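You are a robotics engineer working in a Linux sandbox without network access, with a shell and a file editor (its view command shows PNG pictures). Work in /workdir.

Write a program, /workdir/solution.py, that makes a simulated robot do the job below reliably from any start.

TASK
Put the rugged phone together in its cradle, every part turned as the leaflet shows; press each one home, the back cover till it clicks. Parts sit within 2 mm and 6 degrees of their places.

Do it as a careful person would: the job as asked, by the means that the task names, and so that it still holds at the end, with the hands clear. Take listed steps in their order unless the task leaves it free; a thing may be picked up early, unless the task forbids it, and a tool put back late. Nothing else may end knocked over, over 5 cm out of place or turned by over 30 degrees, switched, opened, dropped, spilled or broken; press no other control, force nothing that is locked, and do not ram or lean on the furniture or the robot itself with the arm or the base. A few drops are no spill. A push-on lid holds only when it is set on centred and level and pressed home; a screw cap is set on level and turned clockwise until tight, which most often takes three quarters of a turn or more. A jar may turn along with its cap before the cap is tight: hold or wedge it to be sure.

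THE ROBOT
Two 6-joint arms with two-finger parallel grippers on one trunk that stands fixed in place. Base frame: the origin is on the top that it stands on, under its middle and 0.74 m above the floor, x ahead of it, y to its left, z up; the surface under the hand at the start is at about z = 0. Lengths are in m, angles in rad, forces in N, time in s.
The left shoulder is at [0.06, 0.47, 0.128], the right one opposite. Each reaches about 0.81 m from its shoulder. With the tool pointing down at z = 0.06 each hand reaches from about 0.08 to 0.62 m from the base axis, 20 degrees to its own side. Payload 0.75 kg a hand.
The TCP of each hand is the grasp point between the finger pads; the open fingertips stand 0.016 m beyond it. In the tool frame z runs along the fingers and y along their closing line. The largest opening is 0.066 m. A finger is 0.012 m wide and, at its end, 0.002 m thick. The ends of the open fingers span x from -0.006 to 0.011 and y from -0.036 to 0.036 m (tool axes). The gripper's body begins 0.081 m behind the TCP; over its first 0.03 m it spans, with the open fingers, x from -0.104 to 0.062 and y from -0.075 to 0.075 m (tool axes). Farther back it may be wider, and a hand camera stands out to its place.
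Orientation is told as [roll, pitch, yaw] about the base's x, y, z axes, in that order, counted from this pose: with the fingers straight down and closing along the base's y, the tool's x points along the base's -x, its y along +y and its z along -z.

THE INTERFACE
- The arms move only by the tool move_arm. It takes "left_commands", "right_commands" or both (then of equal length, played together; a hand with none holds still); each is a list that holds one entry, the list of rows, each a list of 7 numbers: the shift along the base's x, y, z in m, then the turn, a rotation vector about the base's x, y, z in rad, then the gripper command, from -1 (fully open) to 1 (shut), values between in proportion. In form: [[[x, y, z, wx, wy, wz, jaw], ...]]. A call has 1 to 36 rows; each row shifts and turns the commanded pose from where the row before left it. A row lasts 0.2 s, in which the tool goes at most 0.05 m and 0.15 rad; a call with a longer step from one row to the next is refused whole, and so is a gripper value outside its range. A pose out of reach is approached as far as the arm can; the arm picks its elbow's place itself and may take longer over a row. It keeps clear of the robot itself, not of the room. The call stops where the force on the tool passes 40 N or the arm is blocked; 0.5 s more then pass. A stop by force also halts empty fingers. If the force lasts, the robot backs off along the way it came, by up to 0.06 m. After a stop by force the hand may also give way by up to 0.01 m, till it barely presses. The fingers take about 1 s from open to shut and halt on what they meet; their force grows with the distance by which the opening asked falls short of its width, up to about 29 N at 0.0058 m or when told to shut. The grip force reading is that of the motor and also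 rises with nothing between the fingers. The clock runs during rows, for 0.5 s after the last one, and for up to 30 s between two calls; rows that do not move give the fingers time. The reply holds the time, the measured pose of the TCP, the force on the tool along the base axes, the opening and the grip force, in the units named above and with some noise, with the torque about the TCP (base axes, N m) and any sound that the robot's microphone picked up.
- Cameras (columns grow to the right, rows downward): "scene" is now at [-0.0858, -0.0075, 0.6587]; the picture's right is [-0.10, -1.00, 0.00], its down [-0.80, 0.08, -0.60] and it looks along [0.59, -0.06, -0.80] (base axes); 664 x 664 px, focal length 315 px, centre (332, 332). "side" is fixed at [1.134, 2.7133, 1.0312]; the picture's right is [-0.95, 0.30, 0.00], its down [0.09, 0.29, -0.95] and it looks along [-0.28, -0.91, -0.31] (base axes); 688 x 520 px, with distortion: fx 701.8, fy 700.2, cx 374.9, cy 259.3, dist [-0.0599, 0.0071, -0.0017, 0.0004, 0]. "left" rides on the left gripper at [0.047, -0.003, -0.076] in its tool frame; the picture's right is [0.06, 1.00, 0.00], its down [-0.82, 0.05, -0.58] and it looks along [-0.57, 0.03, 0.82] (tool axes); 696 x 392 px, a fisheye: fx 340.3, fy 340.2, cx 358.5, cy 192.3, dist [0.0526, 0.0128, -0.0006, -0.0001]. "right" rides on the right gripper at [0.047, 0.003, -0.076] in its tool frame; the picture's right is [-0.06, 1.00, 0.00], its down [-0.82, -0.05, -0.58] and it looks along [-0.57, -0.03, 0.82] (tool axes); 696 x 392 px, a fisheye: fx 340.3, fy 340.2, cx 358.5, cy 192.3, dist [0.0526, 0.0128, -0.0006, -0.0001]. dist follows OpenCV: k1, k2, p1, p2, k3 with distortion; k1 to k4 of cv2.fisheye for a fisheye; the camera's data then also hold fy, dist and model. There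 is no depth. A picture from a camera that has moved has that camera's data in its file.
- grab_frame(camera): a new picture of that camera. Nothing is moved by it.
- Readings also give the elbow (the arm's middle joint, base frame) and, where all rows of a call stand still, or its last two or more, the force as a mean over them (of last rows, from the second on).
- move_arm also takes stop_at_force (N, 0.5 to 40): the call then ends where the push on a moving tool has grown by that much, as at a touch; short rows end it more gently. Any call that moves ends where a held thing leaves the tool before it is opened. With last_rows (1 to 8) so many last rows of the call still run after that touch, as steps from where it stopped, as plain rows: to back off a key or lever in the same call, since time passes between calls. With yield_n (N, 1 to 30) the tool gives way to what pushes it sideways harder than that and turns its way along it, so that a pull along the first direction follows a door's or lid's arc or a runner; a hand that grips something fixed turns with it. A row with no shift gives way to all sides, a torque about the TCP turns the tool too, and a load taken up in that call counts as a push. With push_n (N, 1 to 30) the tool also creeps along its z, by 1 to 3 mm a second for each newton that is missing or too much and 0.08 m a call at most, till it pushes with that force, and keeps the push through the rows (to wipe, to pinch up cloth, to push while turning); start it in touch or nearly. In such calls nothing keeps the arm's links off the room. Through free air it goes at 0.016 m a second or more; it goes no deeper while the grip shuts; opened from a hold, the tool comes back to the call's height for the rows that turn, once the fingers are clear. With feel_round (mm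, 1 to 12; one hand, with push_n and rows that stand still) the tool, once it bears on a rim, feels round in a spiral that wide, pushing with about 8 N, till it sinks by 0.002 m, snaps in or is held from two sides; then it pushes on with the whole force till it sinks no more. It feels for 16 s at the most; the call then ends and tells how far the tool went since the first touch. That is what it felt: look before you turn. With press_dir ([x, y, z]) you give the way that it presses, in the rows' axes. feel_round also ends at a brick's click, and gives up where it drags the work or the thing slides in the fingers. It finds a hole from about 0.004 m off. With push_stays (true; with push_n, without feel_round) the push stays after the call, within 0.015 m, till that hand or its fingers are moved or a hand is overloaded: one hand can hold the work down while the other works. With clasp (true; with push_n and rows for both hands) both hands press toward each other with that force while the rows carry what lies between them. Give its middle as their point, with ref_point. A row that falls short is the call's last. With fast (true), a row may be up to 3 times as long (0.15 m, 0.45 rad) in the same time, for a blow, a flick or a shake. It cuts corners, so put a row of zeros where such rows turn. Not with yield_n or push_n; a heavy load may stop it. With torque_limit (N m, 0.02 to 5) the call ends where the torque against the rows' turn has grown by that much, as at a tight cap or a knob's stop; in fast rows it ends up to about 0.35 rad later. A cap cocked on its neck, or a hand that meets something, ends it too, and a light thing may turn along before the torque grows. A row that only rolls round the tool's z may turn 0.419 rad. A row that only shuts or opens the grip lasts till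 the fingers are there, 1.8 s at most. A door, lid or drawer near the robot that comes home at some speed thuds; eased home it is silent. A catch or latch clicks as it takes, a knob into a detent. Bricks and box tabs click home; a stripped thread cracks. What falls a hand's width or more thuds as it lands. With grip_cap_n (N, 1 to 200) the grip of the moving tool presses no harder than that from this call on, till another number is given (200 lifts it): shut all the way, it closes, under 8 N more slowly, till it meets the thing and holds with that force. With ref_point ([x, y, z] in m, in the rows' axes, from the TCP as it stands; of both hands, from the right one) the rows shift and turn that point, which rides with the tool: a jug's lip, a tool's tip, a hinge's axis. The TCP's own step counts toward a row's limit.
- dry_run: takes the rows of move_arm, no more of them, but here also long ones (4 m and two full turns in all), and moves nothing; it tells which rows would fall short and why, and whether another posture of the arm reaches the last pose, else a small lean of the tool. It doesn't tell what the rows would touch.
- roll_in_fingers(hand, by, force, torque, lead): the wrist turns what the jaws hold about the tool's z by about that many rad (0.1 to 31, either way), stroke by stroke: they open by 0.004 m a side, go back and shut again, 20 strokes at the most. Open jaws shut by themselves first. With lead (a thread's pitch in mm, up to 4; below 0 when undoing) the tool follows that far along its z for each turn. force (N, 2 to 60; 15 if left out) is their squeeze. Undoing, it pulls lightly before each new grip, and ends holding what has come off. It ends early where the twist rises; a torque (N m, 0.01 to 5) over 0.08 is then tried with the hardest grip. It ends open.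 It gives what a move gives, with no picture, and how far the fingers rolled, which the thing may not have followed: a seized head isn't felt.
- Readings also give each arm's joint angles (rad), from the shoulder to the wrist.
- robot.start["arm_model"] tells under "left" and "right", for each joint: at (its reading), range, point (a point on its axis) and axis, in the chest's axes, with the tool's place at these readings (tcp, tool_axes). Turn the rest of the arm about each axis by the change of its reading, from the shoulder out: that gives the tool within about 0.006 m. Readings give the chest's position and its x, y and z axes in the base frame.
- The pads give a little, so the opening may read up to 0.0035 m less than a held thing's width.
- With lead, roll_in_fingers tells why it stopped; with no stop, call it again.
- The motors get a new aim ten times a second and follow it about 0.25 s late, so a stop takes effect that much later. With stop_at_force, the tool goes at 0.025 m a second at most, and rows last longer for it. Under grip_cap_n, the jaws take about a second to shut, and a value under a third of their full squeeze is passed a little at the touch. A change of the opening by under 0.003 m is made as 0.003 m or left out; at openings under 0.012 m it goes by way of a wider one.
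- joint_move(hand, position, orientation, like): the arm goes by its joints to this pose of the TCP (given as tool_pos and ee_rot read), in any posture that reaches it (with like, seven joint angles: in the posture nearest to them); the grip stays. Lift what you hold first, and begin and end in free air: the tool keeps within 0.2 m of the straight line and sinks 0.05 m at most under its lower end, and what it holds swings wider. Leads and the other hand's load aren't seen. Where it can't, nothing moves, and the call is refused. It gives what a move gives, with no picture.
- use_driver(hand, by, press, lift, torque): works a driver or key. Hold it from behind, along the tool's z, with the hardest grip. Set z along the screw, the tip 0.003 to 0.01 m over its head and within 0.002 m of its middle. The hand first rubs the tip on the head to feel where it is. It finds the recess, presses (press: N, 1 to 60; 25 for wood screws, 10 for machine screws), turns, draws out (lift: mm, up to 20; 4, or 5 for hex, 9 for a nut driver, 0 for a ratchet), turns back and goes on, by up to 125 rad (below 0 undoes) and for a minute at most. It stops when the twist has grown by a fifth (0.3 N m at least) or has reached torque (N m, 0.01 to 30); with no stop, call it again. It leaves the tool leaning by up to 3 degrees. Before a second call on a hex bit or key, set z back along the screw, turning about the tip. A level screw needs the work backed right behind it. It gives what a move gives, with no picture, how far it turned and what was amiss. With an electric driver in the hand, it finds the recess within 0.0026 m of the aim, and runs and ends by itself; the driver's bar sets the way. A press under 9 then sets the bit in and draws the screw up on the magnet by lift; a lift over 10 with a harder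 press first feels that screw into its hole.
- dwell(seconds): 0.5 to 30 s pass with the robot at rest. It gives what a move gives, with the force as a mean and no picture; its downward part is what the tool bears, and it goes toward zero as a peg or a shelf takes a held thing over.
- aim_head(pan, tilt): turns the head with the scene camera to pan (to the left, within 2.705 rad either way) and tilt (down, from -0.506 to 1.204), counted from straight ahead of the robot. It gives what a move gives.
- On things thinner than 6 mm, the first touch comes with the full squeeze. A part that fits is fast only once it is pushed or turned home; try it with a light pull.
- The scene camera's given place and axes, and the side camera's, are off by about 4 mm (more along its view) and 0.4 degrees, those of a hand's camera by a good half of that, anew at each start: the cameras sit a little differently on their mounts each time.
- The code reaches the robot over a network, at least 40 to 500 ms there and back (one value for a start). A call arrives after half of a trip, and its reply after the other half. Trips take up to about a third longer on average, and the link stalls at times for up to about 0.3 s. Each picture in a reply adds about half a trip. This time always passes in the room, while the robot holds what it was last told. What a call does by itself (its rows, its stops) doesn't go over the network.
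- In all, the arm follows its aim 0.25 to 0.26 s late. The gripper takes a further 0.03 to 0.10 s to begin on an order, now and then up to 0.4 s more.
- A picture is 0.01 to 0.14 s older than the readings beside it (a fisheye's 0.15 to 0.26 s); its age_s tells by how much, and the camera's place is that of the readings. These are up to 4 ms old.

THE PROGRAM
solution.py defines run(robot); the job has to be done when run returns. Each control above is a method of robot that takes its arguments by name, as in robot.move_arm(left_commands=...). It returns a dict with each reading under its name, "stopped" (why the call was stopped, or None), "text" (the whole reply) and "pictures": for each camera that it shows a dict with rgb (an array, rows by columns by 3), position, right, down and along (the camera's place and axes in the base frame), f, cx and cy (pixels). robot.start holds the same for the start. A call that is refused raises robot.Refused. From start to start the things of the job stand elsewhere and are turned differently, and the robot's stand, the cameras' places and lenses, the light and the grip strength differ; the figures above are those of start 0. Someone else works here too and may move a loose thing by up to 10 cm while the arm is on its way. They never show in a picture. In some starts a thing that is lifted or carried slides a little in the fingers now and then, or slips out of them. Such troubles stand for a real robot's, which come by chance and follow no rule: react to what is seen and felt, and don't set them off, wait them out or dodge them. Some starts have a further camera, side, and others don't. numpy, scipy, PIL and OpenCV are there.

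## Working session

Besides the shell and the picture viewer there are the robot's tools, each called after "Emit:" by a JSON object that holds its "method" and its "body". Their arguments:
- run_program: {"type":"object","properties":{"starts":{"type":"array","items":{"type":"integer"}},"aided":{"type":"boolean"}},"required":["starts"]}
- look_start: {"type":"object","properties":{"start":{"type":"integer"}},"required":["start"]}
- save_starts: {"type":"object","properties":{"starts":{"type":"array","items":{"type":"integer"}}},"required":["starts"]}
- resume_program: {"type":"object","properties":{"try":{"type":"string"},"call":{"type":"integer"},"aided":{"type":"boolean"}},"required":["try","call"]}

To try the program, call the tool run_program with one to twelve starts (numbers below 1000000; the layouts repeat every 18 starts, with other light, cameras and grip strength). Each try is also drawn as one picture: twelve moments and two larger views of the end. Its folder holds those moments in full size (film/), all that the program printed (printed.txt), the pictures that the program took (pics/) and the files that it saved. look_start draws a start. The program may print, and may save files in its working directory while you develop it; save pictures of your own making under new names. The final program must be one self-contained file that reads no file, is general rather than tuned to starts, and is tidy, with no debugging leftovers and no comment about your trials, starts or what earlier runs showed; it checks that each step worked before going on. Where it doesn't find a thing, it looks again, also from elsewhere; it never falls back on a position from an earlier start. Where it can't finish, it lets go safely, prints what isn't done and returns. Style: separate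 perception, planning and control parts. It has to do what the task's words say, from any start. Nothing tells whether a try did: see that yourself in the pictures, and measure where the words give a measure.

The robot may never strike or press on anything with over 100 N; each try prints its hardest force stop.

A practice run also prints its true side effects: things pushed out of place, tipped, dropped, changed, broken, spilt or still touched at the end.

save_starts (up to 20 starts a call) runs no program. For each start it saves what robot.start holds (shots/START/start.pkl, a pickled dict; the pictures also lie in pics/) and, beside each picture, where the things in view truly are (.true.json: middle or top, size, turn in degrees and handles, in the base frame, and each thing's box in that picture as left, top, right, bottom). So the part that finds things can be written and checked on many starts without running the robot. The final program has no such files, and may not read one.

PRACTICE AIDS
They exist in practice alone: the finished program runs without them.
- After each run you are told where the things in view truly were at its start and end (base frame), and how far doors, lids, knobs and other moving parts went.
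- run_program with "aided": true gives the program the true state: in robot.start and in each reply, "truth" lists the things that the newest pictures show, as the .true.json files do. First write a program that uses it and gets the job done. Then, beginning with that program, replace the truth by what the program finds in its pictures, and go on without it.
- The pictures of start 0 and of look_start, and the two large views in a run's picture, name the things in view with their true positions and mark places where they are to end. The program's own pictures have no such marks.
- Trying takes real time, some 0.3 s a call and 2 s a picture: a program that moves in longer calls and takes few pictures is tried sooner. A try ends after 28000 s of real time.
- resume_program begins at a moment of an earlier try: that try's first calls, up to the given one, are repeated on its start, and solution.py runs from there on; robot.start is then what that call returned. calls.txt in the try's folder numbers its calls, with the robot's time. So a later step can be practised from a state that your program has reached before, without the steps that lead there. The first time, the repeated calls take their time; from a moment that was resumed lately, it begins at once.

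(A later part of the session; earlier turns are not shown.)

View /tmp/a.png

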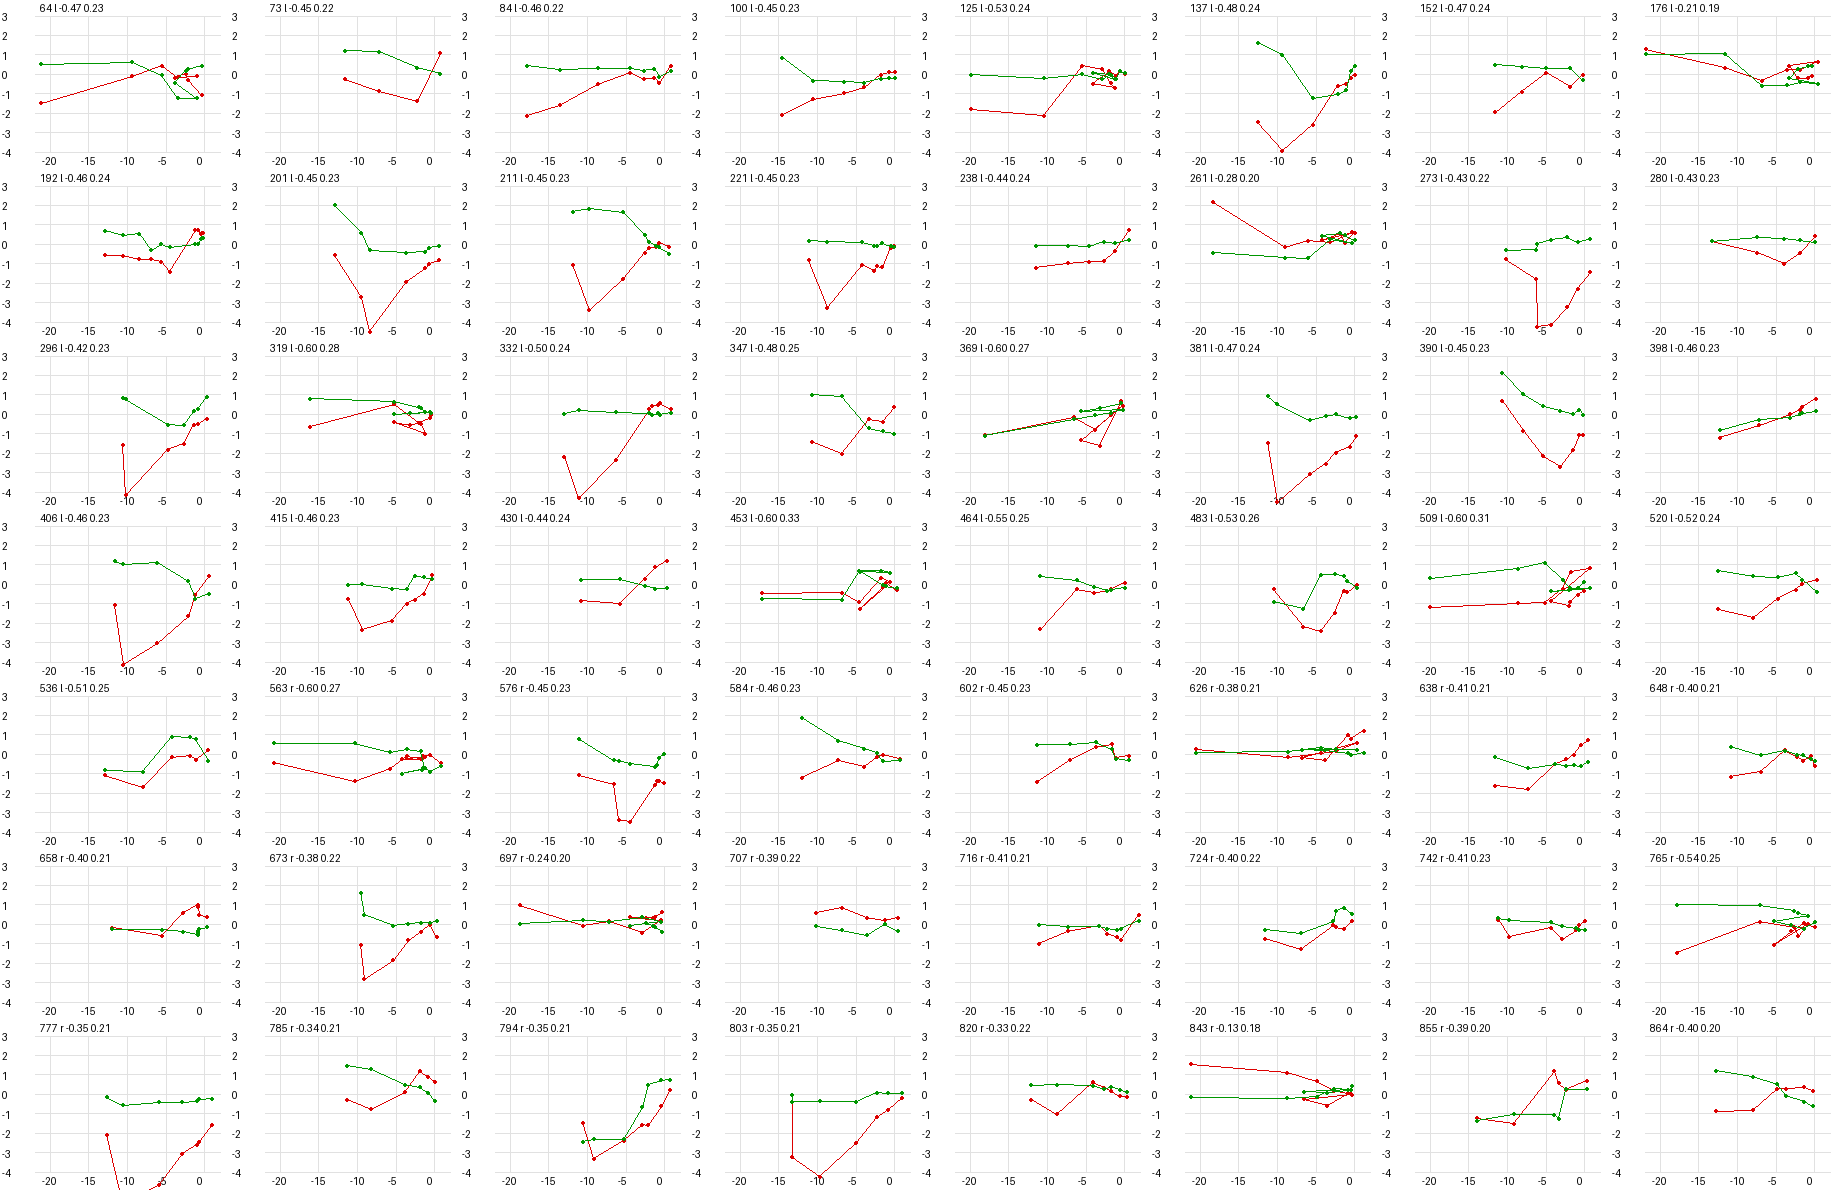

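```bash
cd /workdir; ls; ls src dev runs keep; wc -l src/*.py dev/*.py
```

```text
build.sh
dev
keep
pics
runs
shots
solution.py
src
start0
dev:
an10.py
an11.py
an12.py
an13.py
an14.py
an15.py
an16.py
an17.py
an18.py
an3.py
an3.txt
an3b.py
an4.py
an8.py
an9.py
ba.pkl
ba.py
ba2.py
cal1.pkl
cal1.py
cal2.pkl
cal2.py
cal3.py
cam.py
ctl.py
e1.py
e2.py
e3.py
e4.py
e5.py
fing.pkl
fing.py
fing2.py
hook.py
kin.py
lib.py
mont.py
parts0.py
plot.py
pm.py
pm2.py
t1.py
t2.py
t3.py
t4.py
t5.py
t6.py
views0.pkl
views0.py
x1.py
x2.py
x3.py
x4.py
x5.py
x6.py
x7.py
x8.py
xlib.py

keep:
src017

runs:
002_start1
003_start0
004_start0
005_start0
006_start0
006_start6
007_start0
008_start0
009_start0
010_start0
011_start0
012_start0
013_start0
014_start0
015_start0
016_start0
017_start0

src:
a_geometry.py
b_model.py
c_vision.py
d_find.py
e_hand.py
f_locate.py
g_plan.py
h_control.py
j_job.py
   126 src/a_geometry.py
    88 src/b_model.py
   177 src/c_vision.py
   153 src/d_find.py
    84 src/e_hand.py
    91 src/f_locate.py
    49 src/g_plan.py
   188 src/h_control.py
   185 src/j_job.py
     8 dev/an10.py
     6 dev/an11.py
    23 dev/an12.py
    11 dev/an13.py
    12 dev/an14.py
    13 dev/an15.py
    11 dev/an16.py
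    25 dev/an17.py
     6 dev/an18.py
    16 dev/an3.py
    13 dev/an3b.py
    24 dev/an4.py
     5 dev/an8.py
    10 dev/an9.py
    84 dev/ba.py
    47 dev/ba2.py
    50 dev/cal1.py
    73 dev/cal2.py
    12 dev/cal3.py
    40 dev/cam.py
    22 dev/ctl.py
    18 dev/e1.py
    33 dev/e2.py
    21 dev/e3.py
    22 dev/e4.py
    24 dev/e5.py
    34 dev/fing.py
    48 dev/fing2.py
    53 dev/hook.py
    28 dev/kin.py
    25 dev/lib.py
    17 dev/mont.py
    28 dev/parts0.py
    22 dev/plot.py
    19 dev/pm.py
    68 dev/pm2.py
    24 dev/t1.py
    25 dev/t2.py
    25 dev/t3.py
     5 dev/t4.py
     9 dev/t5.py
    16 dev/t6.py
    22 dev/views0.py
    32 dev/x1.py
    20 dev/x2.py
    23 dev/x3.py
    13 dev/x4.py
     8 dev/x5.py
    26 dev/x6.py
    25 dev/x7.py
    27 dev/x8.py
    31 dev/xlib.py
  2443 total
```

```bash
cd /workdir; cat src/a_geometry.py src/b_model.py src/c_vision.py
```

```text
"""Puts the rugged phone together in its cradle.

All lengths are in millimetres. The world frame is that of the cradle: x runs along the phone from
its camera end to its speaker end, y across it, away from the robot, and z up from the table.
"""
from dataclasses import dataclass, field
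from functools import lru_cache

import cv2
import numpy as np
from scipy.ndimage import gaussian_filter1d, map_coordinates
from scipy.spatial.transform import Rotation

# ======================================================================================
# Geometry
# ======================================================================================

UP = np.array([0.0, 0.0, 1.0])


def rotation(vector):
    return cv2.Rodrigues(np.asarray(vector, float))[0]


def rotation_vector(matrix):
    return Rotation.from_matrix(matrix).as_rotvec()


def make_pose(position=(0, 0, 0), axes=np.eye(3)):
    pose = np.eye(4)
    pose[:3, :3], pose[:3, 3] = axes, position
    return pose


def level_pose(x, y, z, yaw=0.0):
    return make_pose((x, y, z), rotation((0, 0, yaw)))


def inverse(pose):
    return make_pose(-pose[:3, :3].T @ pose[:3, 3], pose[:3, :3].T)


def apply(pose, points):
    return np.asarray(points, float) @ pose[:3, :3].T + pose[:3, 3]


def nudged(pose, step):
    """The pose shifted by step[:3] and turned about its own origin by step[3:], in outer axes."""
    return make_pose(pose[:3, 3] + step[:3], rotation(step[3:]) @ pose[:3, :3])


def shifted(pose, x=0.0, y=0.0, z=0.0):
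    return make_pose(pose[:3, 3] + (x, y, z), pose[:3, :3])


def step_between(start, end):
    """The step with which nudged(start, step) is end."""
    return np.r_[end[:3, 3] - start[:3, 3], rotation_vector(end[:3, :3] @ start[:3, :3].T)]


def yaw_of(pose):
    return np.arctan2(pose[1, 0], pose[0, 0])


def wrapped(angle, period=2 * np.pi):
    return (angle + period / 2) % period - period / 2


def unit(vectors):
    return vectors / (np.linalg.norm(vectors, axis=-1, keepdims=True) + 1e-12)


def orthonormal(columns):
    left, _, right = np.linalg.svd(np.array(columns, float).T)
    return left @ right


def twists(axes, points, origin):
    """As columns, the steps that a frame at the origin makes per radian about axes through points."""
    return np.c_[np.cross(axes, origin - points), axes].T


def spread(shift, degrees):
    """Covariance of a pose that is uncertain by so many millimetres and degrees."""
    sigma = np.r_[np.broadcast_to(shift, 3), np.radians(np.broadcast_to(degrees, 3))]
    return np.diag(sigma ** 2)


class Linkage:
    """Six joints that carry a tool. forward(joints) gives the tool's pose, the axes and points on them."""

    def solve(self, pose, joints):
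        """The joint angles near the given ones that bring the tool nearest to the pose."""
        weight = np.array([1, 1, 1, 300, 300, 300])
        for _ in range(40):
            tool, axes, points = self.forward(joints)
            miss = step_between(tool, pose) * weight
            if np.abs(miss).max() < 2e-3:
                break
            slopes = twists(axes, points, tool[:3, 3]) * weight[:, None]
            change = np.linalg.solve(slopes.T @ slopes + np.eye(6), slopes.T @ miss)
            joints = joints + change / max(1.0, np.abs(change).max() / 0.4)
        return joints


class Chain(Linkage):
    """An arm's nominal kinematics in the robot's base frame, by which it is read and commanded."""
    JOINTS = [0, 1, 3, 4, 5, 6]

    def __init__(self, model, chest):
        self.rest = np.array(model["at"])[self.JOINTS]
        self.limits = np.array(model["range"])[self.JOINTS]
        self.points = 1000 * (np.array(model["point"])[self.JOINTS] + chest)
        self.axes = unit(np.array(model["axis"])[self.JOINTS])
        self.tool = make_pose(1000 * (np.array(model["tcp"]) + chest), orthonormal(model["tool_axes"]))

    def forward(self, joints):
        pose, axes, points = np.eye(4), [], []
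        for axis, point, angle in zip(self.axes, self.points, joints - self.rest):
            axes.append(pose[:3, :3] @ axis)
            points.append(apply(pose, point))
            turn = rotation(axis * angle)
            pose = pose @ make_pose(point - turn @ point, turn)
        return pose @ self.tool, np.array(axes), np.array(points)


# ======================================================================================
# The phone, as the leaflet shows it
# ======================================================================================

MAT_TOP, RISER_TOP, FLOOR, BOARD_TOP, LEDGE = 10.0, 17.0, 14.0, 17.7, 15.0
MAT = (85, 135, 175)
BLACK, GREY, SILVER, WHITE = (50, 53, 55), (110, 116, 120), (150, 157, 160), (215, 225, 225)
GOLD, GREEN, LENS, ORANGE = (165, 140, 65), (48, 102, 76), (45, 53, 90), (215, 118, 55)


@dataclass(frozen=True)
class Shape:
    """A rectangle or disc on a part, seen from above; raised ones have sides that show."""
    x: float
    y: float
    length: float
    width: float
    top: float
    colour: tuple
    round: bool = False
    raised: bool = False


@dataclass(frozen=True)
class Part:
    """The first shape is the body. The fingers close along grip_axis, with their tips at grip_height."""
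    name: str
    shapes: tuple
    seat: tuple
    symmetry: int
    grip_axis: int = 0
    grip_height: float = 4.7

    @property
    def body(self):
        return self.shapes[0]

    @property
    def size(self):
        return np.array([self.body.length, self.body.width, max(shape.top for shape in self.shapes)])


def box(length, width, top, colour, x=0.0, y=0.0):
    return Shape(x, y, length, width, top, colour, raised=True)


def patch(length, width, top, colour, x=0.0, y=0.0):
    return Shape(x, y, length, width, top, colour)


def disc(diameter, top, colour, x=0.0, y=0.0, raised=False):
    return Shape(x, y, diameter, diameter, top, colour, True, raised)


MAIN_BOARD = Part("main board", (
    box(29, 56, 3.7, GREEN), patch(3.4, 18.2, 4.0, GOLD, 12.7),
    patch(23, 20, 5.0, GREEN, -1.5, 17), patch(22, 16, 5.2, GREEN, -1.5, -2), patch(19, 15, 5.2, GREEN, -1.5, -19),
    disc(3.4, 3.9, GOLD, 11.6, 25.7), disc(3.4, 3.9, GOLD, 11.6, -25.7)), (-45, 0, FLOOR), 1, 0, 1.6)
COVER = Part("back cover", (
    box(171.5, 81.5, 10, ORANGE), disc(34, 19, BLACK, raised=True), patch(21, 40, 11, BLACK, -71.6, 16.1)),
    (0, 0, LEDGE), 1, 0, 12.0)
PARTS = (
    MAIN_BOARD,
    Part("storage module", (box(16, 12, 4.6, (48, 97, 186)), patch(9.6, 7.2, 4.8, BLACK)),
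         (-46.5, -19, BOARD_TOP), 2, 0, 2.0),
    Part("card reader", (box(19, 13, 4.7, (200, 178, 88)),), (-46.5, -2, BOARD_TOP), 2, 0, 2.0),
    Part("shield can", (box(20, 17, 5.0, WHITE),), (-46.5, 17, BOARD_TOP), 2, 0, 2.0),
    Part("wide camera", (box(13.9, 13.9, 8, (130, 80, 52)), disc(10.4, 9.2, BLACK, raised=True), disc(6.4, 9.6, LENS)),
         (-72, 6, FLOOR), 4),
    Part("main camera", (box(17, 17, 8, SILVER), disc(13.5, 9.2, BLACK, raised=True), disc(8.3, 9.7, LENS)),
         (-72, 25, FLOOR), 4),
    Part("earpiece", (box(12, 15, 7.4, (185, 62, 62)), patch(7.8, 10.7, 7.7, (180, 135, 138))), (-72, -26, FLOOR), 2),
    Part("front camera", (box(11, 11, 7.7, WHITE), patch(6, 6, 7.9, GOLD)), (-72, -10, FLOOR), 4),
    Part("earphone socket", (box(14, 12, 7.4, (220, 200, 85)), *(patch(1.5, 12, 7.6, (190, 192, 170), x) for x in (-4, 0, 4))),
         (73.5, -24, FLOOR), 2),
    Part("charging board", (box(13.6, 42, 4.0, GREEN), box(8.6, 8.6, 6.8, SILVER, 2.5, 0.3)),
         (73.5, 10, FLOOR), 1, 1, 1.8),
    Part("coin motor", (disc(13, 7.9, SILVER, raised=True), disc(8.6, 7.9, (120, 88, 172))), (54.5, -17, FLOOR), 0, 1),
    Part("loudspeaker", (box(17.9, 29.9, 8.2, BLACK), patch(11.6, 19.6, 8.6, GREY)), (54.5, 16, FLOOR), 2, 1),
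    Part("battery", (box(67, 55, 8.2, BLACK), patch(10.4, 18, 8.6, GOLD, -29.1)), (8, 0, FLOOR), 1, 1, 3.5),
    COVER,
)
BARS = (box(86.8, 7.72, 17, WHITE, 0, 46.76), box(86.8, 7.72, 17, WHITE, 0, -46.76),
        box(7.73, 50.06, 17, WHITE, 91.78), box(7.73, 50.06, 17, WHITE, -91.78))
PADS = tuple(patch(6, 2.5, 14.1, GOLD, *part.seat[:2]) for part in PARTS[4:12]) + (patch(4, 18, 14.1, GOLD, -22),)
CRADLE = Part("cradle", (box(172.3, 82.2, LEDGE, GREY), *BARS), (0, 0, 0), 2)


# ======================================================================================
# Perception: cameras and edges
# ======================================================================================


class View:
    """A picture with its lens, placed in the world."""

    def __init__(self, picture, pose):
        self.picture, self.pose = picture, pose
        self.image = np.asarray(picture["rgb"], np.float32)
        self.focal = np.array([picture["f"], picture.get("fy", picture["f"])])
        self.centre = np.array([picture["cx"], picture["cy"]])
        self.fisheye = picture.get("model") == "fisheye"
        self.distortion = np.array(picture.get("dist", np.zeros(5)), float)
        self.clear = np.zeros(self.image.shape[:2], np.uint8)
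        self.clear[4:-4, 4:-4] = 1

    @property
    def position(self):
        return self.pose[:3, 3]

    def at(self, pose):
        view = View.__new__(View)
        view.__dict__.update(self.__dict__, pose=pose)
        return view

    def project(self, points):
        local = (np.asarray(points, float) - self.position) @ self.pose[:3, :3]
        k = self.distortion
        if self.fisheye:
            radius = np.hypot(local[..., 0], local[..., 1]) + 1e-9
            angle = np.arctan2(radius, local[..., 2])
            s = np.minimum(angle, 1.6) ** 2
            scale = angle * (1 + s * (k[0] + s * (k[1] + s * (k[2] + s * k[3])))) / radius
        else:
            depth = np.maximum(local[..., 2], 1.0)
            s = np.minimum((local[..., 0] ** 2 + local[..., 1] ** 2) / depth ** 2, 2.0)
            scale = (1 + s * (k[0] + s * (k[1] + s * k[4]))) / depth
        return local[..., :2] * scale[..., None] * self.focal + self.centre

    def sample(self, pixels, image=None):
        pixels = np.asarray(pixels, np.float32)
        grid = pixels.reshape(len(pixels), -1, 2)
        values = cv2.remap(self.image if image is None else image, grid, None, cv2.INTER_LINEAR)
        return values.reshape(pixels.shape[:-1] + values.shape[2:])

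    def shows(self, pixels):
        return self.sample(pixels, self.clear) > 0

    def hide(self, outline):
        """Marks what lies behind a closed outline in space as unseen."""
        corners = np.asarray(outline, float)
        points = np.linspace(corners, np.roll(corners, -1, 0), 12, axis=1).reshape(-1, 3)
        pixels = [self.project(points).round().astype(np.int32)]
        cv2.fillPoly(self.clear, pixels, 0)
        cv2.polylines(self.clear, pixels, True, 0, 7)

    def flatten(self, plane, size, scale):
        """The picture laid onto a plane around its origin, and which pixels of that are seen."""
        x, y = (np.arange(-int(s * scale / 2), int(s * scale / 2) + 1) / scale for s in size)
        grid = np.stack(np.broadcast_arrays(x[None], y[:, None], 0.0), -1)
        pixels = self.project(apply(plane, grid))
        return self.sample(pixels), self.shows(pixels)


@dataclass
class Edges:
    """Points on edges. contrast is the colour's change outwards, or zero where any will do."""
    points: np.ndarray
    tangents: np.ndarray
    outwards: np.ndarray
    contrast: np.ndarray
    weights: np.ndarray

    @staticmethod
    def along(start, end, outwards, contrast=(0, 0, 0), weight=1.0, pitch=1.2, margin=0.8):
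        start, end = np.array(start, float), np.array(end, float)
        length, tangent = np.linalg.norm(end - start), unit(end - start)
        count = max(1, int((length - 2 * margin) / pitch))
        reach = margin + (np.arange(count) + 0.5) / count * (length - 2 * margin)
        return Edges(start + reach[:, None] * tangent, *(np.tile(np.array(v, float), (count, 1))
                     for v in (tangent, outwards, contrast)), np.full(count, weight))

    @staticmethod
    def join(pieces):
        return Edges(*(np.concatenate(column) for column in zip(*(vars(p).values() for p in pieces))))

    def __getitem__(self, chosen):
        return Edges(*(column[chosen] for column in vars(self).values()))

    def placed(self, pose):
        turn = pose[:3, :3].T
        return Edges(apply(pose, self.points), self.tangents @ turn, self.outwards @ turn,
                     self.contrast, self.weights)

    def in_sight(self, eye, solids):
        return self[~behind(eye, self.points, solids)]


def behind(eye, points, solids):
    """Which points are hidden by a solid, given as the pose of its foot and its size."""
    hidden = np.zeros(len(points), bool)
    for pose, size in solids:
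        local = inverse(pose)
        origin, half = apply(local, eye), np.array(size[:2]) / 2 + 1.0
        way = apply(local, points) - origin + 1e-9
        near, far = (np.r_[-half, 0.0] - origin) / way, (np.r_[half, size[2] + 0.5] - origin) / way
        enters, leaves = np.minimum(near, far).max(1), np.maximum(near, far).min(1)
        hidden |= (enters < leaves) & (enters < 1)
    return hidden


def trace(view, edges, reach):
    """Seeks each edge within so many pixels: where it lies, its normal, and whether it is there."""
    pixels = view.project(edges.points)
    tangents = unit(view.project(edges.points + 0.1 * edges.tangents) - pixels)
    normals = tangents[:, ::-1] * (1, -1)
    normals *= np.sign(((view.project(edges.points + 0.1 * edges.outwards) - pixels) * normals).sum(1))[:, None]
    across = np.arange(-reach - 2.5, reach + 2.51, 0.25)
    strip = (pixels[:, None, None] + normals[:, None, None] * across[:, None, None]
             + tangents[:, None, None] * np.array([-1.5, -0.5, 0.5, 1.5])[:, None])
    slope = 4 * gaussian_filter1d(view.sample(strip).mean(2), 2.5, axis=1, order=1)
    directed = np.einsum("nsc,nc->ns", slope, unit(edges.contrast))
    strength = np.where(edges.contrast.any(1)[:, None], directed, np.linalg.norm(slope, axis=2))
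    peaks = (strength > np.roll(strength, 1, 1)) & (strength >= np.roll(strength, -1, 1)) & (abs(across) <= reach)
    rating = np.where(peaks, strength, 0) * np.exp(-(across / reach) ** 2)
    rows, best = np.arange(len(pixels)), np.clip(rating.argmax(1), 1, len(across) - 2)
    before, top, after = (strength[rows, best + k] for k in (-1, 0, 1))
    offsets = across[best] + 0.125 * (before - after) / np.minimum(before - 2 * top + after, -1e-6)
    found = (rating[rows, best] > 0) & (top > 5.0)
    return pixels + normals * np.clip(offsets, -reach, reach)[:, None], normals, found


@dataclass
class Fit:
    """A fitted pose, what the pictures alone tell about it, and how much of the model they show."""
    pose: np.ndarray
    covariance: np.ndarray
    information: np.ndarray
    pull: np.ndarray
    seen: float
    agreement: float


def fit_edges(scene, pose, covariance, reaches, moves_camera=False):
    """Moves a pose until edges lie on those in the pictures; scene(pose) lists views with their edges."""
    prior, stiffness = pose, np.linalg.inv(covariance)
    sign = -1.0 if moves_camera else 1.0
    for reach in reaches:
        matches, expected, start = [], 0.0, pose
        for view, edges in scene(pose):
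            edges = edges[view.shows(view.project(edges.points))] if len(edges.points) else edges
            if len(edges.points):
                targets, normals, found = trace(view, edges, reach)
                matches.append((view, edges[found], targets[found], normals[found]))
                expected += edges.weights.sum()
        for _ in range(4):
            information, pull, agreeing = np.zeros((6, 6)), np.zeros(6), 0.0
            change = pose @ inverse(start)
            for view, edges, targets, normals in matches:
                view = view.at(change @ view.pose) if moves_camera else view
                points = edges.points if moves_camera else apply(change, edges.points)
                pixels = view.project(points[:, None] + np.r_[np.zeros((1, 3)), 0.01 * np.eye(3)])
                misses = np.einsum("nkp,np->nk", targets[:, None] - pixels, normals)
                miss, slopes = misses[:, 0], (misses[:, :1] - misses[:, 1:]) / 0.01
                slopes = sign * np.c_[slopes, np.cross(points - pose[:3, 3], slopes)]
                weights = edges.weights / (1 + (4 * miss / reach) ** 2) / (0.45 * reach) ** 2
                information += slopes.T @ (slopes * weights[:, None])
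                pull += slopes.T @ (weights * miss)
                agreeing += edges.weights[abs(miss) < 0.9].sum()
            step = np.linalg.solve(information + stiffness, pull + stiffness @ step_between(pose, prior))
            pose, pull = nudged(pose, step), pull - information @ step
    return Fit(pose, np.linalg.inv(information + stiffness), information, pull, expected,
               agreeing / max(expected, 1e-6))
```

```bash
cd /workdir; cat src/d_find.py src/e_hand.py
```

```text
# ======================================================================================
# Perception: parts, cradle and fingers
# ======================================================================================

SIDES = ((1, 0, 0), (-1, 0, 0), (0, 1, 0), (0, -1, 0))


def side_of(shape, outwards, z):
    """The ends of one side of a rectangle at a height."""
    half = np.array([shape.length, shape.width, 0]) / 2
    middle, way = np.array([shape.x, shape.y, z]) + half * outwards, half * (1 - np.abs(outwards))
    return middle - way, middle + way


def facing(eye, point, outwards):
    """How far an upright face is turned to the eye: the tangent of the slant at which it shows."""
    return (eye - point) @ outwards / (eye[2] - point[2])


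def part_edges(part, eye):
    """A part's edges in its own frame as they show from the eye, trusted by how sharp they are."""
    pieces = []
    pitch = max(1.2, part.body.length / 60)
    for shape in part.shapes:
        if shape.round:
            angles = np.linspace(0, 2 * np.pi, int(np.pi * shape.length / pitch), endpoint=False)
            outwards = np.c_[np.cos(angles), np.sin(angles), 0 * angles]
            points = outwards * shape.length / 2 + (shape.x, shape.y, shape.top)
            crease = shape.raised & (((eye - points) * outwards).sum(1) > 0)
            pieces.append(Edges(points, np.cross(UP, outwards), outwards, 0 * points, np.where(crease, 0.3, 1.0)))
            continue
        margin = 9.0 if shape.length > 100 else 0.8
        for outwards in SIDES:
            start, end = side_of(shape, outwards, shape.top)
            if np.linalg.norm(end - start) < 3:
                continue
            slant = facing(eye, start, outwards) if shape.raised else -1.0
            pieces.append(Edges.along(start, end, outwards, weight=0.15 if slant > 0 else 1.0, pitch=pitch, margin=margin))
            if shape is part.body and slant > 0.25:
                pieces.append(Edges.along(*side_of(shape, outwards, 0.2), outwards, weight=0.4, pitch=pitch, margin=margin))
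    return Edges.join(pieces)


def bar_edges(eye):
    """The tops of the cradle's four white bars."""
    pieces = []
    for bar in BARS:
        for outwards in SIDES:
            start, end = side_of(bar, outwards, bar.top)
            crease = facing(eye, start, outwards) > 0
            if crease or np.dot(outwards, (bar.x, bar.y, 0)) >= 0:
                pieces.append(Edges.along(start, end, outwards, (-1, 0, 0), 0.4 if crease else 1.0, 2.5, 1.2))
    return Edges.join(pieces)


@lru_cache(maxsize=None)
def pad_edges():
    return Edges.join([Edges.along(*side_of(pad, outwards, pad.top), outwards, (-1, 0, 1), 0.7, 1.4, 0.5)
                       for pad in PADS for outwards in SIDES])


def frame_edges(eye):
    """The phone frame's outline beside the bars, the inside of its long rims, and its gold pads."""
    pieces = []
    for side in (1, -1):
        y, z = (36.75, FLOOR) if side * eye[1] < 36.75 else (36.9, 17.2)
        pieces.append(Edges.along((-58, side * y, z), (42, side * y, z), (0, side, 0), (-1, -1, -1), 0.5, 2.5))
    for outwards in SIDES:
        axis = 1 if outwards[0] else 0
        start, _ = side_of(CRADLE.body, outwards, LEDGE)
        if facing(eye, start, outwards) > 0:
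            start = start + (0, 0, -3.8) - 0.1 * np.array(outwards)
        for span in ((27, 34), (-27, -34)) if axis else ((50, 77), (-50, -77)):
            ends = np.array([start, start])
            ends[:, axis] = span
            pieces.append(Edges.along(*ends, outwards, (0, 0, 1), 0.3, 2.5, 0))
    return Edges.join(pieces + [pad_edges()])


def phone_edges(eye, seated):
    """The edges of the frame and of the parts that sit in it, in the frame's own axes."""
    solids = {part: (pose, part.size) for part, pose in seated.items()}
    pieces = [frame_edges(eye).in_sight(eye, solids.values())]
    for part, pose in seated.items():
        edges = part_edges(part, apply(inverse(pose), eye)).placed(pose)
        edges.weights = 0.3 * edges.weights
        pieces.append(edges.in_sight(eye, [solid for other, solid in solids.items() if other is not part]))
    return Edges.join(pieces)


def mat_colour(image):
    pixels = image[::3, ::3].reshape(-1, 3)
    red, green, blue = pixels.T
    bluish = (blue > 1.35 * red + 4) & (green > 1.15 * red) & (blue > green) & (blue < 1.7 * green)
    return np.median(pixels[bluish], axis=0) if bluish.sum() > 200 else np.array(MAT)


def features(image, mat):
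    """At half the resolution: how each pixel's colour differs from the mat's, and how its edge runs."""
    logs = np.log(cv2.GaussianBlur(image, (0, 0), 1.0) + 12) - np.log(np.float32(mat) + 12)
    red, green, blue = cv2.split(logs)
    hue = cv2.merge([red - blue, 2.0 * (green - 0.4 * red - 0.6 * blue)])
    strength = np.linalg.norm(hue, axis=2, keepdims=True)
    tint = np.dstack([hue / np.sqrt(strength + 0.05), 0.3 * green])
    dx, dy = (cv2.Sobel(logs, cv2.CV_32F, 1 - k, k, scale=0.125) for k in (0, 1))
    run = np.dstack([(dx * dx - dy * dy).sum(2), 2 * (dx * dy).sum(2)])
    run /= (dx * dx + dy * dy).sum(2, keepdims=True) + 0.07 ** 2
    return cv2.pyrDown(tint), cv2.pyrDown(run)


@lru_cache(maxsize=None)
def template(part, yaw, scale):
    """The features of a part seen from above with a rim of mat, and the mask of the two."""
    extent = np.max([(abs(s.x) + s.length / 2, abs(s.y) + s.width / 2) for s in part.shapes], axis=0) + 2.5 / scale
    half = int(np.linalg.norm(extent) * scale) + 1
    steps = np.arange(-4 * half, 4 * half + 1) / (4 * scale)
    x = steps[None] * np.cos(yaw) + steps[:, None] * np.sin(yaw)
    y = steps[:, None] * np.cos(yaw) - steps[None] * np.sin(yaw)
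    image = np.full(x.shape + (3,), MAT, np.float32)
    for shape in part.shapes:
        u, v = abs(x - shape.x) / shape.length, abs(y - shape.y) / shape.width
        image[(np.hypot(u, v) if shape.round else np.maximum(u, v)) < 0.5] = shape.colour
    mask = np.float32((abs(x) < extent[0]) & (abs(y) < extent[1]))[::4, ::4]
    return [layer * mask[..., None] for layer in features(cv2.pyrDown(image), MAT)], mask


def search(view, part, centre, size, foot=RISER_TOP, yaws=None, fineness=1.0):
    """Where in a level window the picture is most like the part: the likeness, up to 1, and the pose."""
    span = np.linalg.norm(part.size[:2])
    scale = float(np.clip(60 / span, 0.45, 1.5)) * fineness
    if yaws is None:
        count = int(np.ceil(max(56, span * 0.8) * fineness ** 2 / part.symmetry)) if part.symmetry else 1
        yaws = np.arange(count) * 2 * np.pi / max(1, part.symmetry) / count
    window = np.array(size) + 1.2 * span + 12 / scale
    image, seen = view.flatten(level_pose(*centre[:2], foot + part.body.top), window, 2 * scale)
    seen = np.float32(cv2.pyrDown(np.float32(seen)) > 0.95)
    layers = [layer * seen[..., None] for layer in features(image, mat_colour(view.image))]
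    energies, best = [(layer ** 2).sum(2) for layer in layers], (0.0, None)
    for yaw in yaws:
        drawn, mask = template(part, float(yaw), scale)
        likeness = 0.0
        for layer, energy, model in zip(layers, energies, drawn):
            own = (model ** 2).sum(2)
            shown = cv2.matchTemplate(seen, own, cv2.TM_CCORR)
            likeness += cv2.matchTemplate(layer, model, cv2.TM_CCORR) / (
                cv2.matchTemplate(energy, mask, cv2.TM_CCORR) + 0.75 * shown + 0.25 * own.sum())
        _, top, _, pixel = cv2.minMaxLoc(likeness)
        if top > best[0]:
            offset = (np.array(pixel) + len(mask) // 2 - (np.array(image.shape[1::-1]) - 1) / 4) / scale
            best = (top, level_pose(*(np.array(centre[:2]) + offset), foot, yaw))
    return best


# ======================================================================================
# Perception: the robot's own hands
# ======================================================================================

TIP = make_pose((3.5, 0, 16))
FINGER_OUTLINE = np.array([(-5, 0, 0), (5, 0, 0), (5, 1.7, 0), (14, 21.5, -45), (14.5, 150, -46),
                           (-200, 150, -60), (-200, 8, -80), (-30, 7, -70)])
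FINGER_EDGES = (((4.95, -0.07, 0), (-9.9, 0, 0), (0, -1, 0)),
                ((4.95, 1.68, 0), (4.8, 10.46, -24), (1, 0, 0)),
                ((-4.95, -0.07, 0), (-8.66, 2.4, -24), (-1, 0, 0)))


def camera_pose(picture):
    return make_pose(1000 * np.array(picture["position"]),
                     orthonormal([picture[axis] for axis in ("right", "down", "along")]))


def finger_edges(opening):
    """The dark fingers' silhouette, in the frame of the point between their tips."""
    pieces = []
    for mirror in np.array([(1, 1, 1), (1, -1, 1)]):
        for start, way, outwards in FINGER_EDGES:
            start = np.add(start, (0, opening / 2, 0))
            pieces.append(Edges.along(start * mirror, (start + way) * mirror, outwards * mirror, (1, 1, 1), margin=2.0))
    return Edges.join(pieces)


def fit_mount(shots, nominal):
    """The camera's pose from the fingertips, by pictures of the fingers at several openings."""
    views = [(View(picture, nominal), finger_edges(opening)) for picture, opening in shots]
    return fit_edges(lambda pose: [(view.at(pose), edges) for view, edges in views],
                     nominal, spread(3.0, 0.3), (24, 16, 10, 6, 3, 2), moves_camera=True)


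class HandModel(Linkage):
    """Where the fingertips truly are in the world at given joint readings, learnt from sightings.

    It holds an offset and a first harmonic for each joint, and a step each for the base and the tool.
    """
    SIGMA = np.r_[[0.05] * 6, [0.005] * 12, 8, 8, 2, 0.005, 0.005, 0.03, 1, 1, 1, 0.005, 0.005, 0.005]

    def __init__(self, chain, base, mount):
        self.chain, self.base, self.mount = chain, base, mount
        self.values, self.covariance = np.zeros(30), np.diag(self.SIGMA ** 2)
        self.sightings = []

    def harmonics(self, joints):
        bend = joints - self.chain.rest
        return np.array([np.ones(6), np.sin(bend), np.cos(bend) - 1])

    def forward(self, joints):
        tool, axes, points = self.chain.forward(joints + (self.values[:18].reshape(3, 6) * self.harmonics(joints)).sum(0))
        base = nudged(self.base, self.values[18:24])
        return base @ tool @ nudged(TIP, self.values[24:]), axes @ base[:3, :3].T, apply(base, points)

    def linearised(self, joints):
        """The camera's pose, how it changes with the values, and the scatter that no model takes away."""
        tips, axes, points = self.forward(joints)
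        camera = tips @ self.mount
        by_joint = twists(axes, points, camera[:3, 3])
        slopes = [by_joint * factor for factor in self.harmonics(joints)]
        for turn, origin in ((np.eye(3), self.base[:3, 3] + self.values[18:21]), (tips[:3, :3], tips[:3, 3])):
            slopes += [np.r_[turn, np.zeros((3, 3))], twists(turn.T, origin, camera[:3, 3])]
        return camera, np.hstack(slopes), by_joint @ by_joint.T * 0.0007 ** 2 + spread(0.1, 0.02)

    def camera(self, joints):
        """The camera's pose and the covariance of that."""
        camera, slopes, scatter = self.linearised(joints)
        return camera, slopes @ self.covariance @ slopes.T + scatter

    def learn(self, joints, fit):
        """Adds a fit of the camera's pose and solves for all values anew."""
        self.sightings.append((joints, fit))
        for _ in range(3):
            information, pull = np.diag(self.SIGMA ** -2.0), -self.values / self.SIGMA ** 2
            for joints, fit in self.sightings:
                camera, slopes, scatter = self.linearised(joints)
                gain = slopes.T @ np.linalg.inv(np.eye(6) + fit.information @ scatter)
                information += gain @ fit.information @ slopes
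                pull += gain @ (fit.information @ step_between(camera, fit.pose) + fit.pull)
            self.covariance = np.linalg.inv(information)
            self.values = self.values + self.covariance @ pull
```

```bash
cd /workdir; cat src/f_locate.py src/g_plan.py
```

```text
def hand_view(picture, pose, mount, opening):
    """A hand camera's view with the fingers masked out."""
    view = View(picture, pose)
    for side in (1, -1):
        view.hide(apply(pose @ inverse(mount), (FINGER_OUTLINE + (0, opening / 2, 0)) * (1, side, 1)))
    return view


def fit_camera(view, covariance, solids=(), untouched=True):
    """Places a view by the cradle's bars and, while it lies untouched between them, the phone's frame."""
    def scene(pose):
        eye = pose[:3, 3]
        edges = Edges.join([bar_edges(eye), frame_edges(eye)]) if untouched else bar_edges(eye)
        return [(view.at(pose), edges.in_sight(eye, solids))]

    doubt = np.sqrt(np.trace(covariance[:3, :3])) * view.focal[0] / np.linalg.norm(view.position)
    reaches = [reach for reach in (12, 8, 6) if reach < 3 * doubt] + [4, 2.5, 2]
    return fit_edges(scene, view.pose, 2 * covariance, reaches, moves_camera=True)


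def first_camera_fit(view, covariance):
    """Places a view that may be far off: finds the cradle in it, then fits its edges."""
    _, cradle = search(view, CRADLE, (0, 0), (110, 110), 0.0, np.radians(np.arange(-12, 13, 2)))
    return fit_camera(view if cradle is None else view.at(inverse(cradle) @ view.pose), covariance)


def fit_phone(view, pose, seated, solids):
    """Fits the phone, which can slide a little in its cradle."""
    def scene(pose):
        edges = phone_edges(apply(inverse(pose), view.position), seated).placed(pose)
        return [(view, edges.in_sight(view.position, solids))]

    return fit_edges(scene, pose, spread((0.8, 0.8, 0.25), (0.08, 0.08, 0.5)), (6, 4, 2.5, 2))


def pad_agreement(view):
    """How much of the gold pads' outline lies where it is expected."""
    edges = pad_edges()
    edges = edges[view.shows(view.project(edges.points))]
    targets, _, found = trace(view, edges, 3)
    return np.sum(found & (np.linalg.norm(targets - view.project(edges.points), axis=1) < 1.0)) / (len(found) + 1)


def outline(part, pose, margin=0.0):
    half = part.size[:2] / 2 + margin
    return apply(pose, [(x * half[0], y * half[1], part.body.top) for x, y in ((1, 1), (-1, 1), (-1, -1), (1, -1))])


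def best_match(views, part):
    """The place in all the views that is most like the part: the likeness and the pose."""
    foot = MAT_TOP if part is COVER else RISER_TOP
    best = (0.0, None)
    for view in views:
        centre = view.position + view.pose[:3, 2] * (1, 1, 0) * 0.75 * view.position[2]
        likeness, pose = search(view, part, centre, view.position[2] * np.array([1.3, 0.85]), foot, fineness=0.6)
        if likeness > 0.4:
            best = max(best, search(view, part, pose[:3, 3], (8, 8), foot), key=lambda match: match[0])
    return best


def find_parts(views, parts, taken=()):
    """The poses of those parts that the views show. The surest match goes first and claims its place."""
    views = [view.at(view.pose) for view in views]
    for view in views:
        view.clear = view.clear.copy()
        for part, pose in taken:
            view.hide(outline(part, pose))
    matches, found = {part: best_match(views, part) for part in parts}, {}
    while matches:
        part = max(matches, key=lambda candidate: matches[candidate][0])
        likeness, pose = matches.pop(part)
        if likeness < 0.45:
            break
        found[part] = pose
        for view in views:
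            view.hide(outline(part, pose))
        for other, (_, rival) in matches.items():
            if rival is not None and np.all(abs(apply(inverse(pose), rival[:3, 3])[:2]) < part.size[:2] / 2 + 3):
                matches[other] = best_match(views, other)
    return found


def fit_part(views, part, pose, covariance, solids=(), reaches=(6, 4, 2.5, 2)):
    """Fits a part's edges in some views."""
    def scene(pose):
        return [(view, part_edges(part, apply(inverse(pose), view.position)).placed(pose).in_sight(view.position, solids))
                for view in views]

    return fit_edges(scene, pose, covariance, reaches)


# ======================================================================================
# Planning
# ======================================================================================


def downward(x, y, z, yaw=0.0, tilt=0.0):
    """Fingertips pointing down. At yaw 0 they close along x, with the camera on the robot's side."""
    axes = np.array([(0, -1, 0), (-1, 0, 0), (0, 0, -1)], float).T
    return make_pose((x, y, z), rotation((0, 0, yaw)) @ axes @ rotation((0, tilt, 0)))


def posture(model, pose):
    """The joint angles for a pose of the fingertips, and how awkward they are; infinite if out of reach."""
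    joints = model.solve(pose, model.chain.rest)
    joints[5] = wrapped(joints[5])
    tips, _, points = model.forward(joints)
    shoulder, elbow, wrist = points[[1, 2, 4]]
    stretch = np.linalg.norm(wrist - shoulder) / (np.linalg.norm(elbow - shoulder) + np.linalg.norm(wrist - elbow))
    margin = np.min(np.abs(joints[:, None] - model.chain.limits))
    inside = np.all((model.chain.limits[:, 0] < joints) & (joints < model.chain.limits[:, 1]))
    if not inside or margin < 0.15 or stretch > 0.985 or np.linalg.norm(step_between(tips, pose)) > 0.5:
        return joints, np.inf
    return joints, (max(0.0, stretch - 0.92) / 0.02) ** 2 + (joints[5] / 2) ** 2


def holds(part):
    """Ways to hold a part, as poses of the fingertips in its frame, each with a cost."""
    for yaw in np.pi * (np.array([0, 1]) + part.grip_axis / 2):
        for tilt in (0, 4, -4, 8, -8, 13, -13, 19, -19, 26, -26):
            height = part.grip_height + 5 * abs(np.sin(np.radians(tilt)))
            yield downward(0, 0, height, yaw, np.radians(tilt)), (tilt / 5) ** 2


def seat_for(part, pose):
    """The part's pose in the phone that takes the least turn from where it lies."""
    return level_pose(*part.seat, yaw_of(pose) - wrapped(yaw_of(pose), 2 * np.pi / max(1, part.symmetry)))


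def plan_grasp(arms, part, pose):
    """The arm and the hold with which a part is best taken from a pose to its seat."""
    seat, best = seat_for(part, pose), (np.inf, None, None)
    for hold, cost in sorted(holds(part), key=lambda option: option[1]):
        for arm in arms:
            if cost < best[0]:
                total = cost + sum(posture(arm.model, shifted(place @ hold, z=20))[1] for place in (pose, seat))
                best = min(best, (total, arm, hold), key=lambda option: option[0])
    return best[1:]
```

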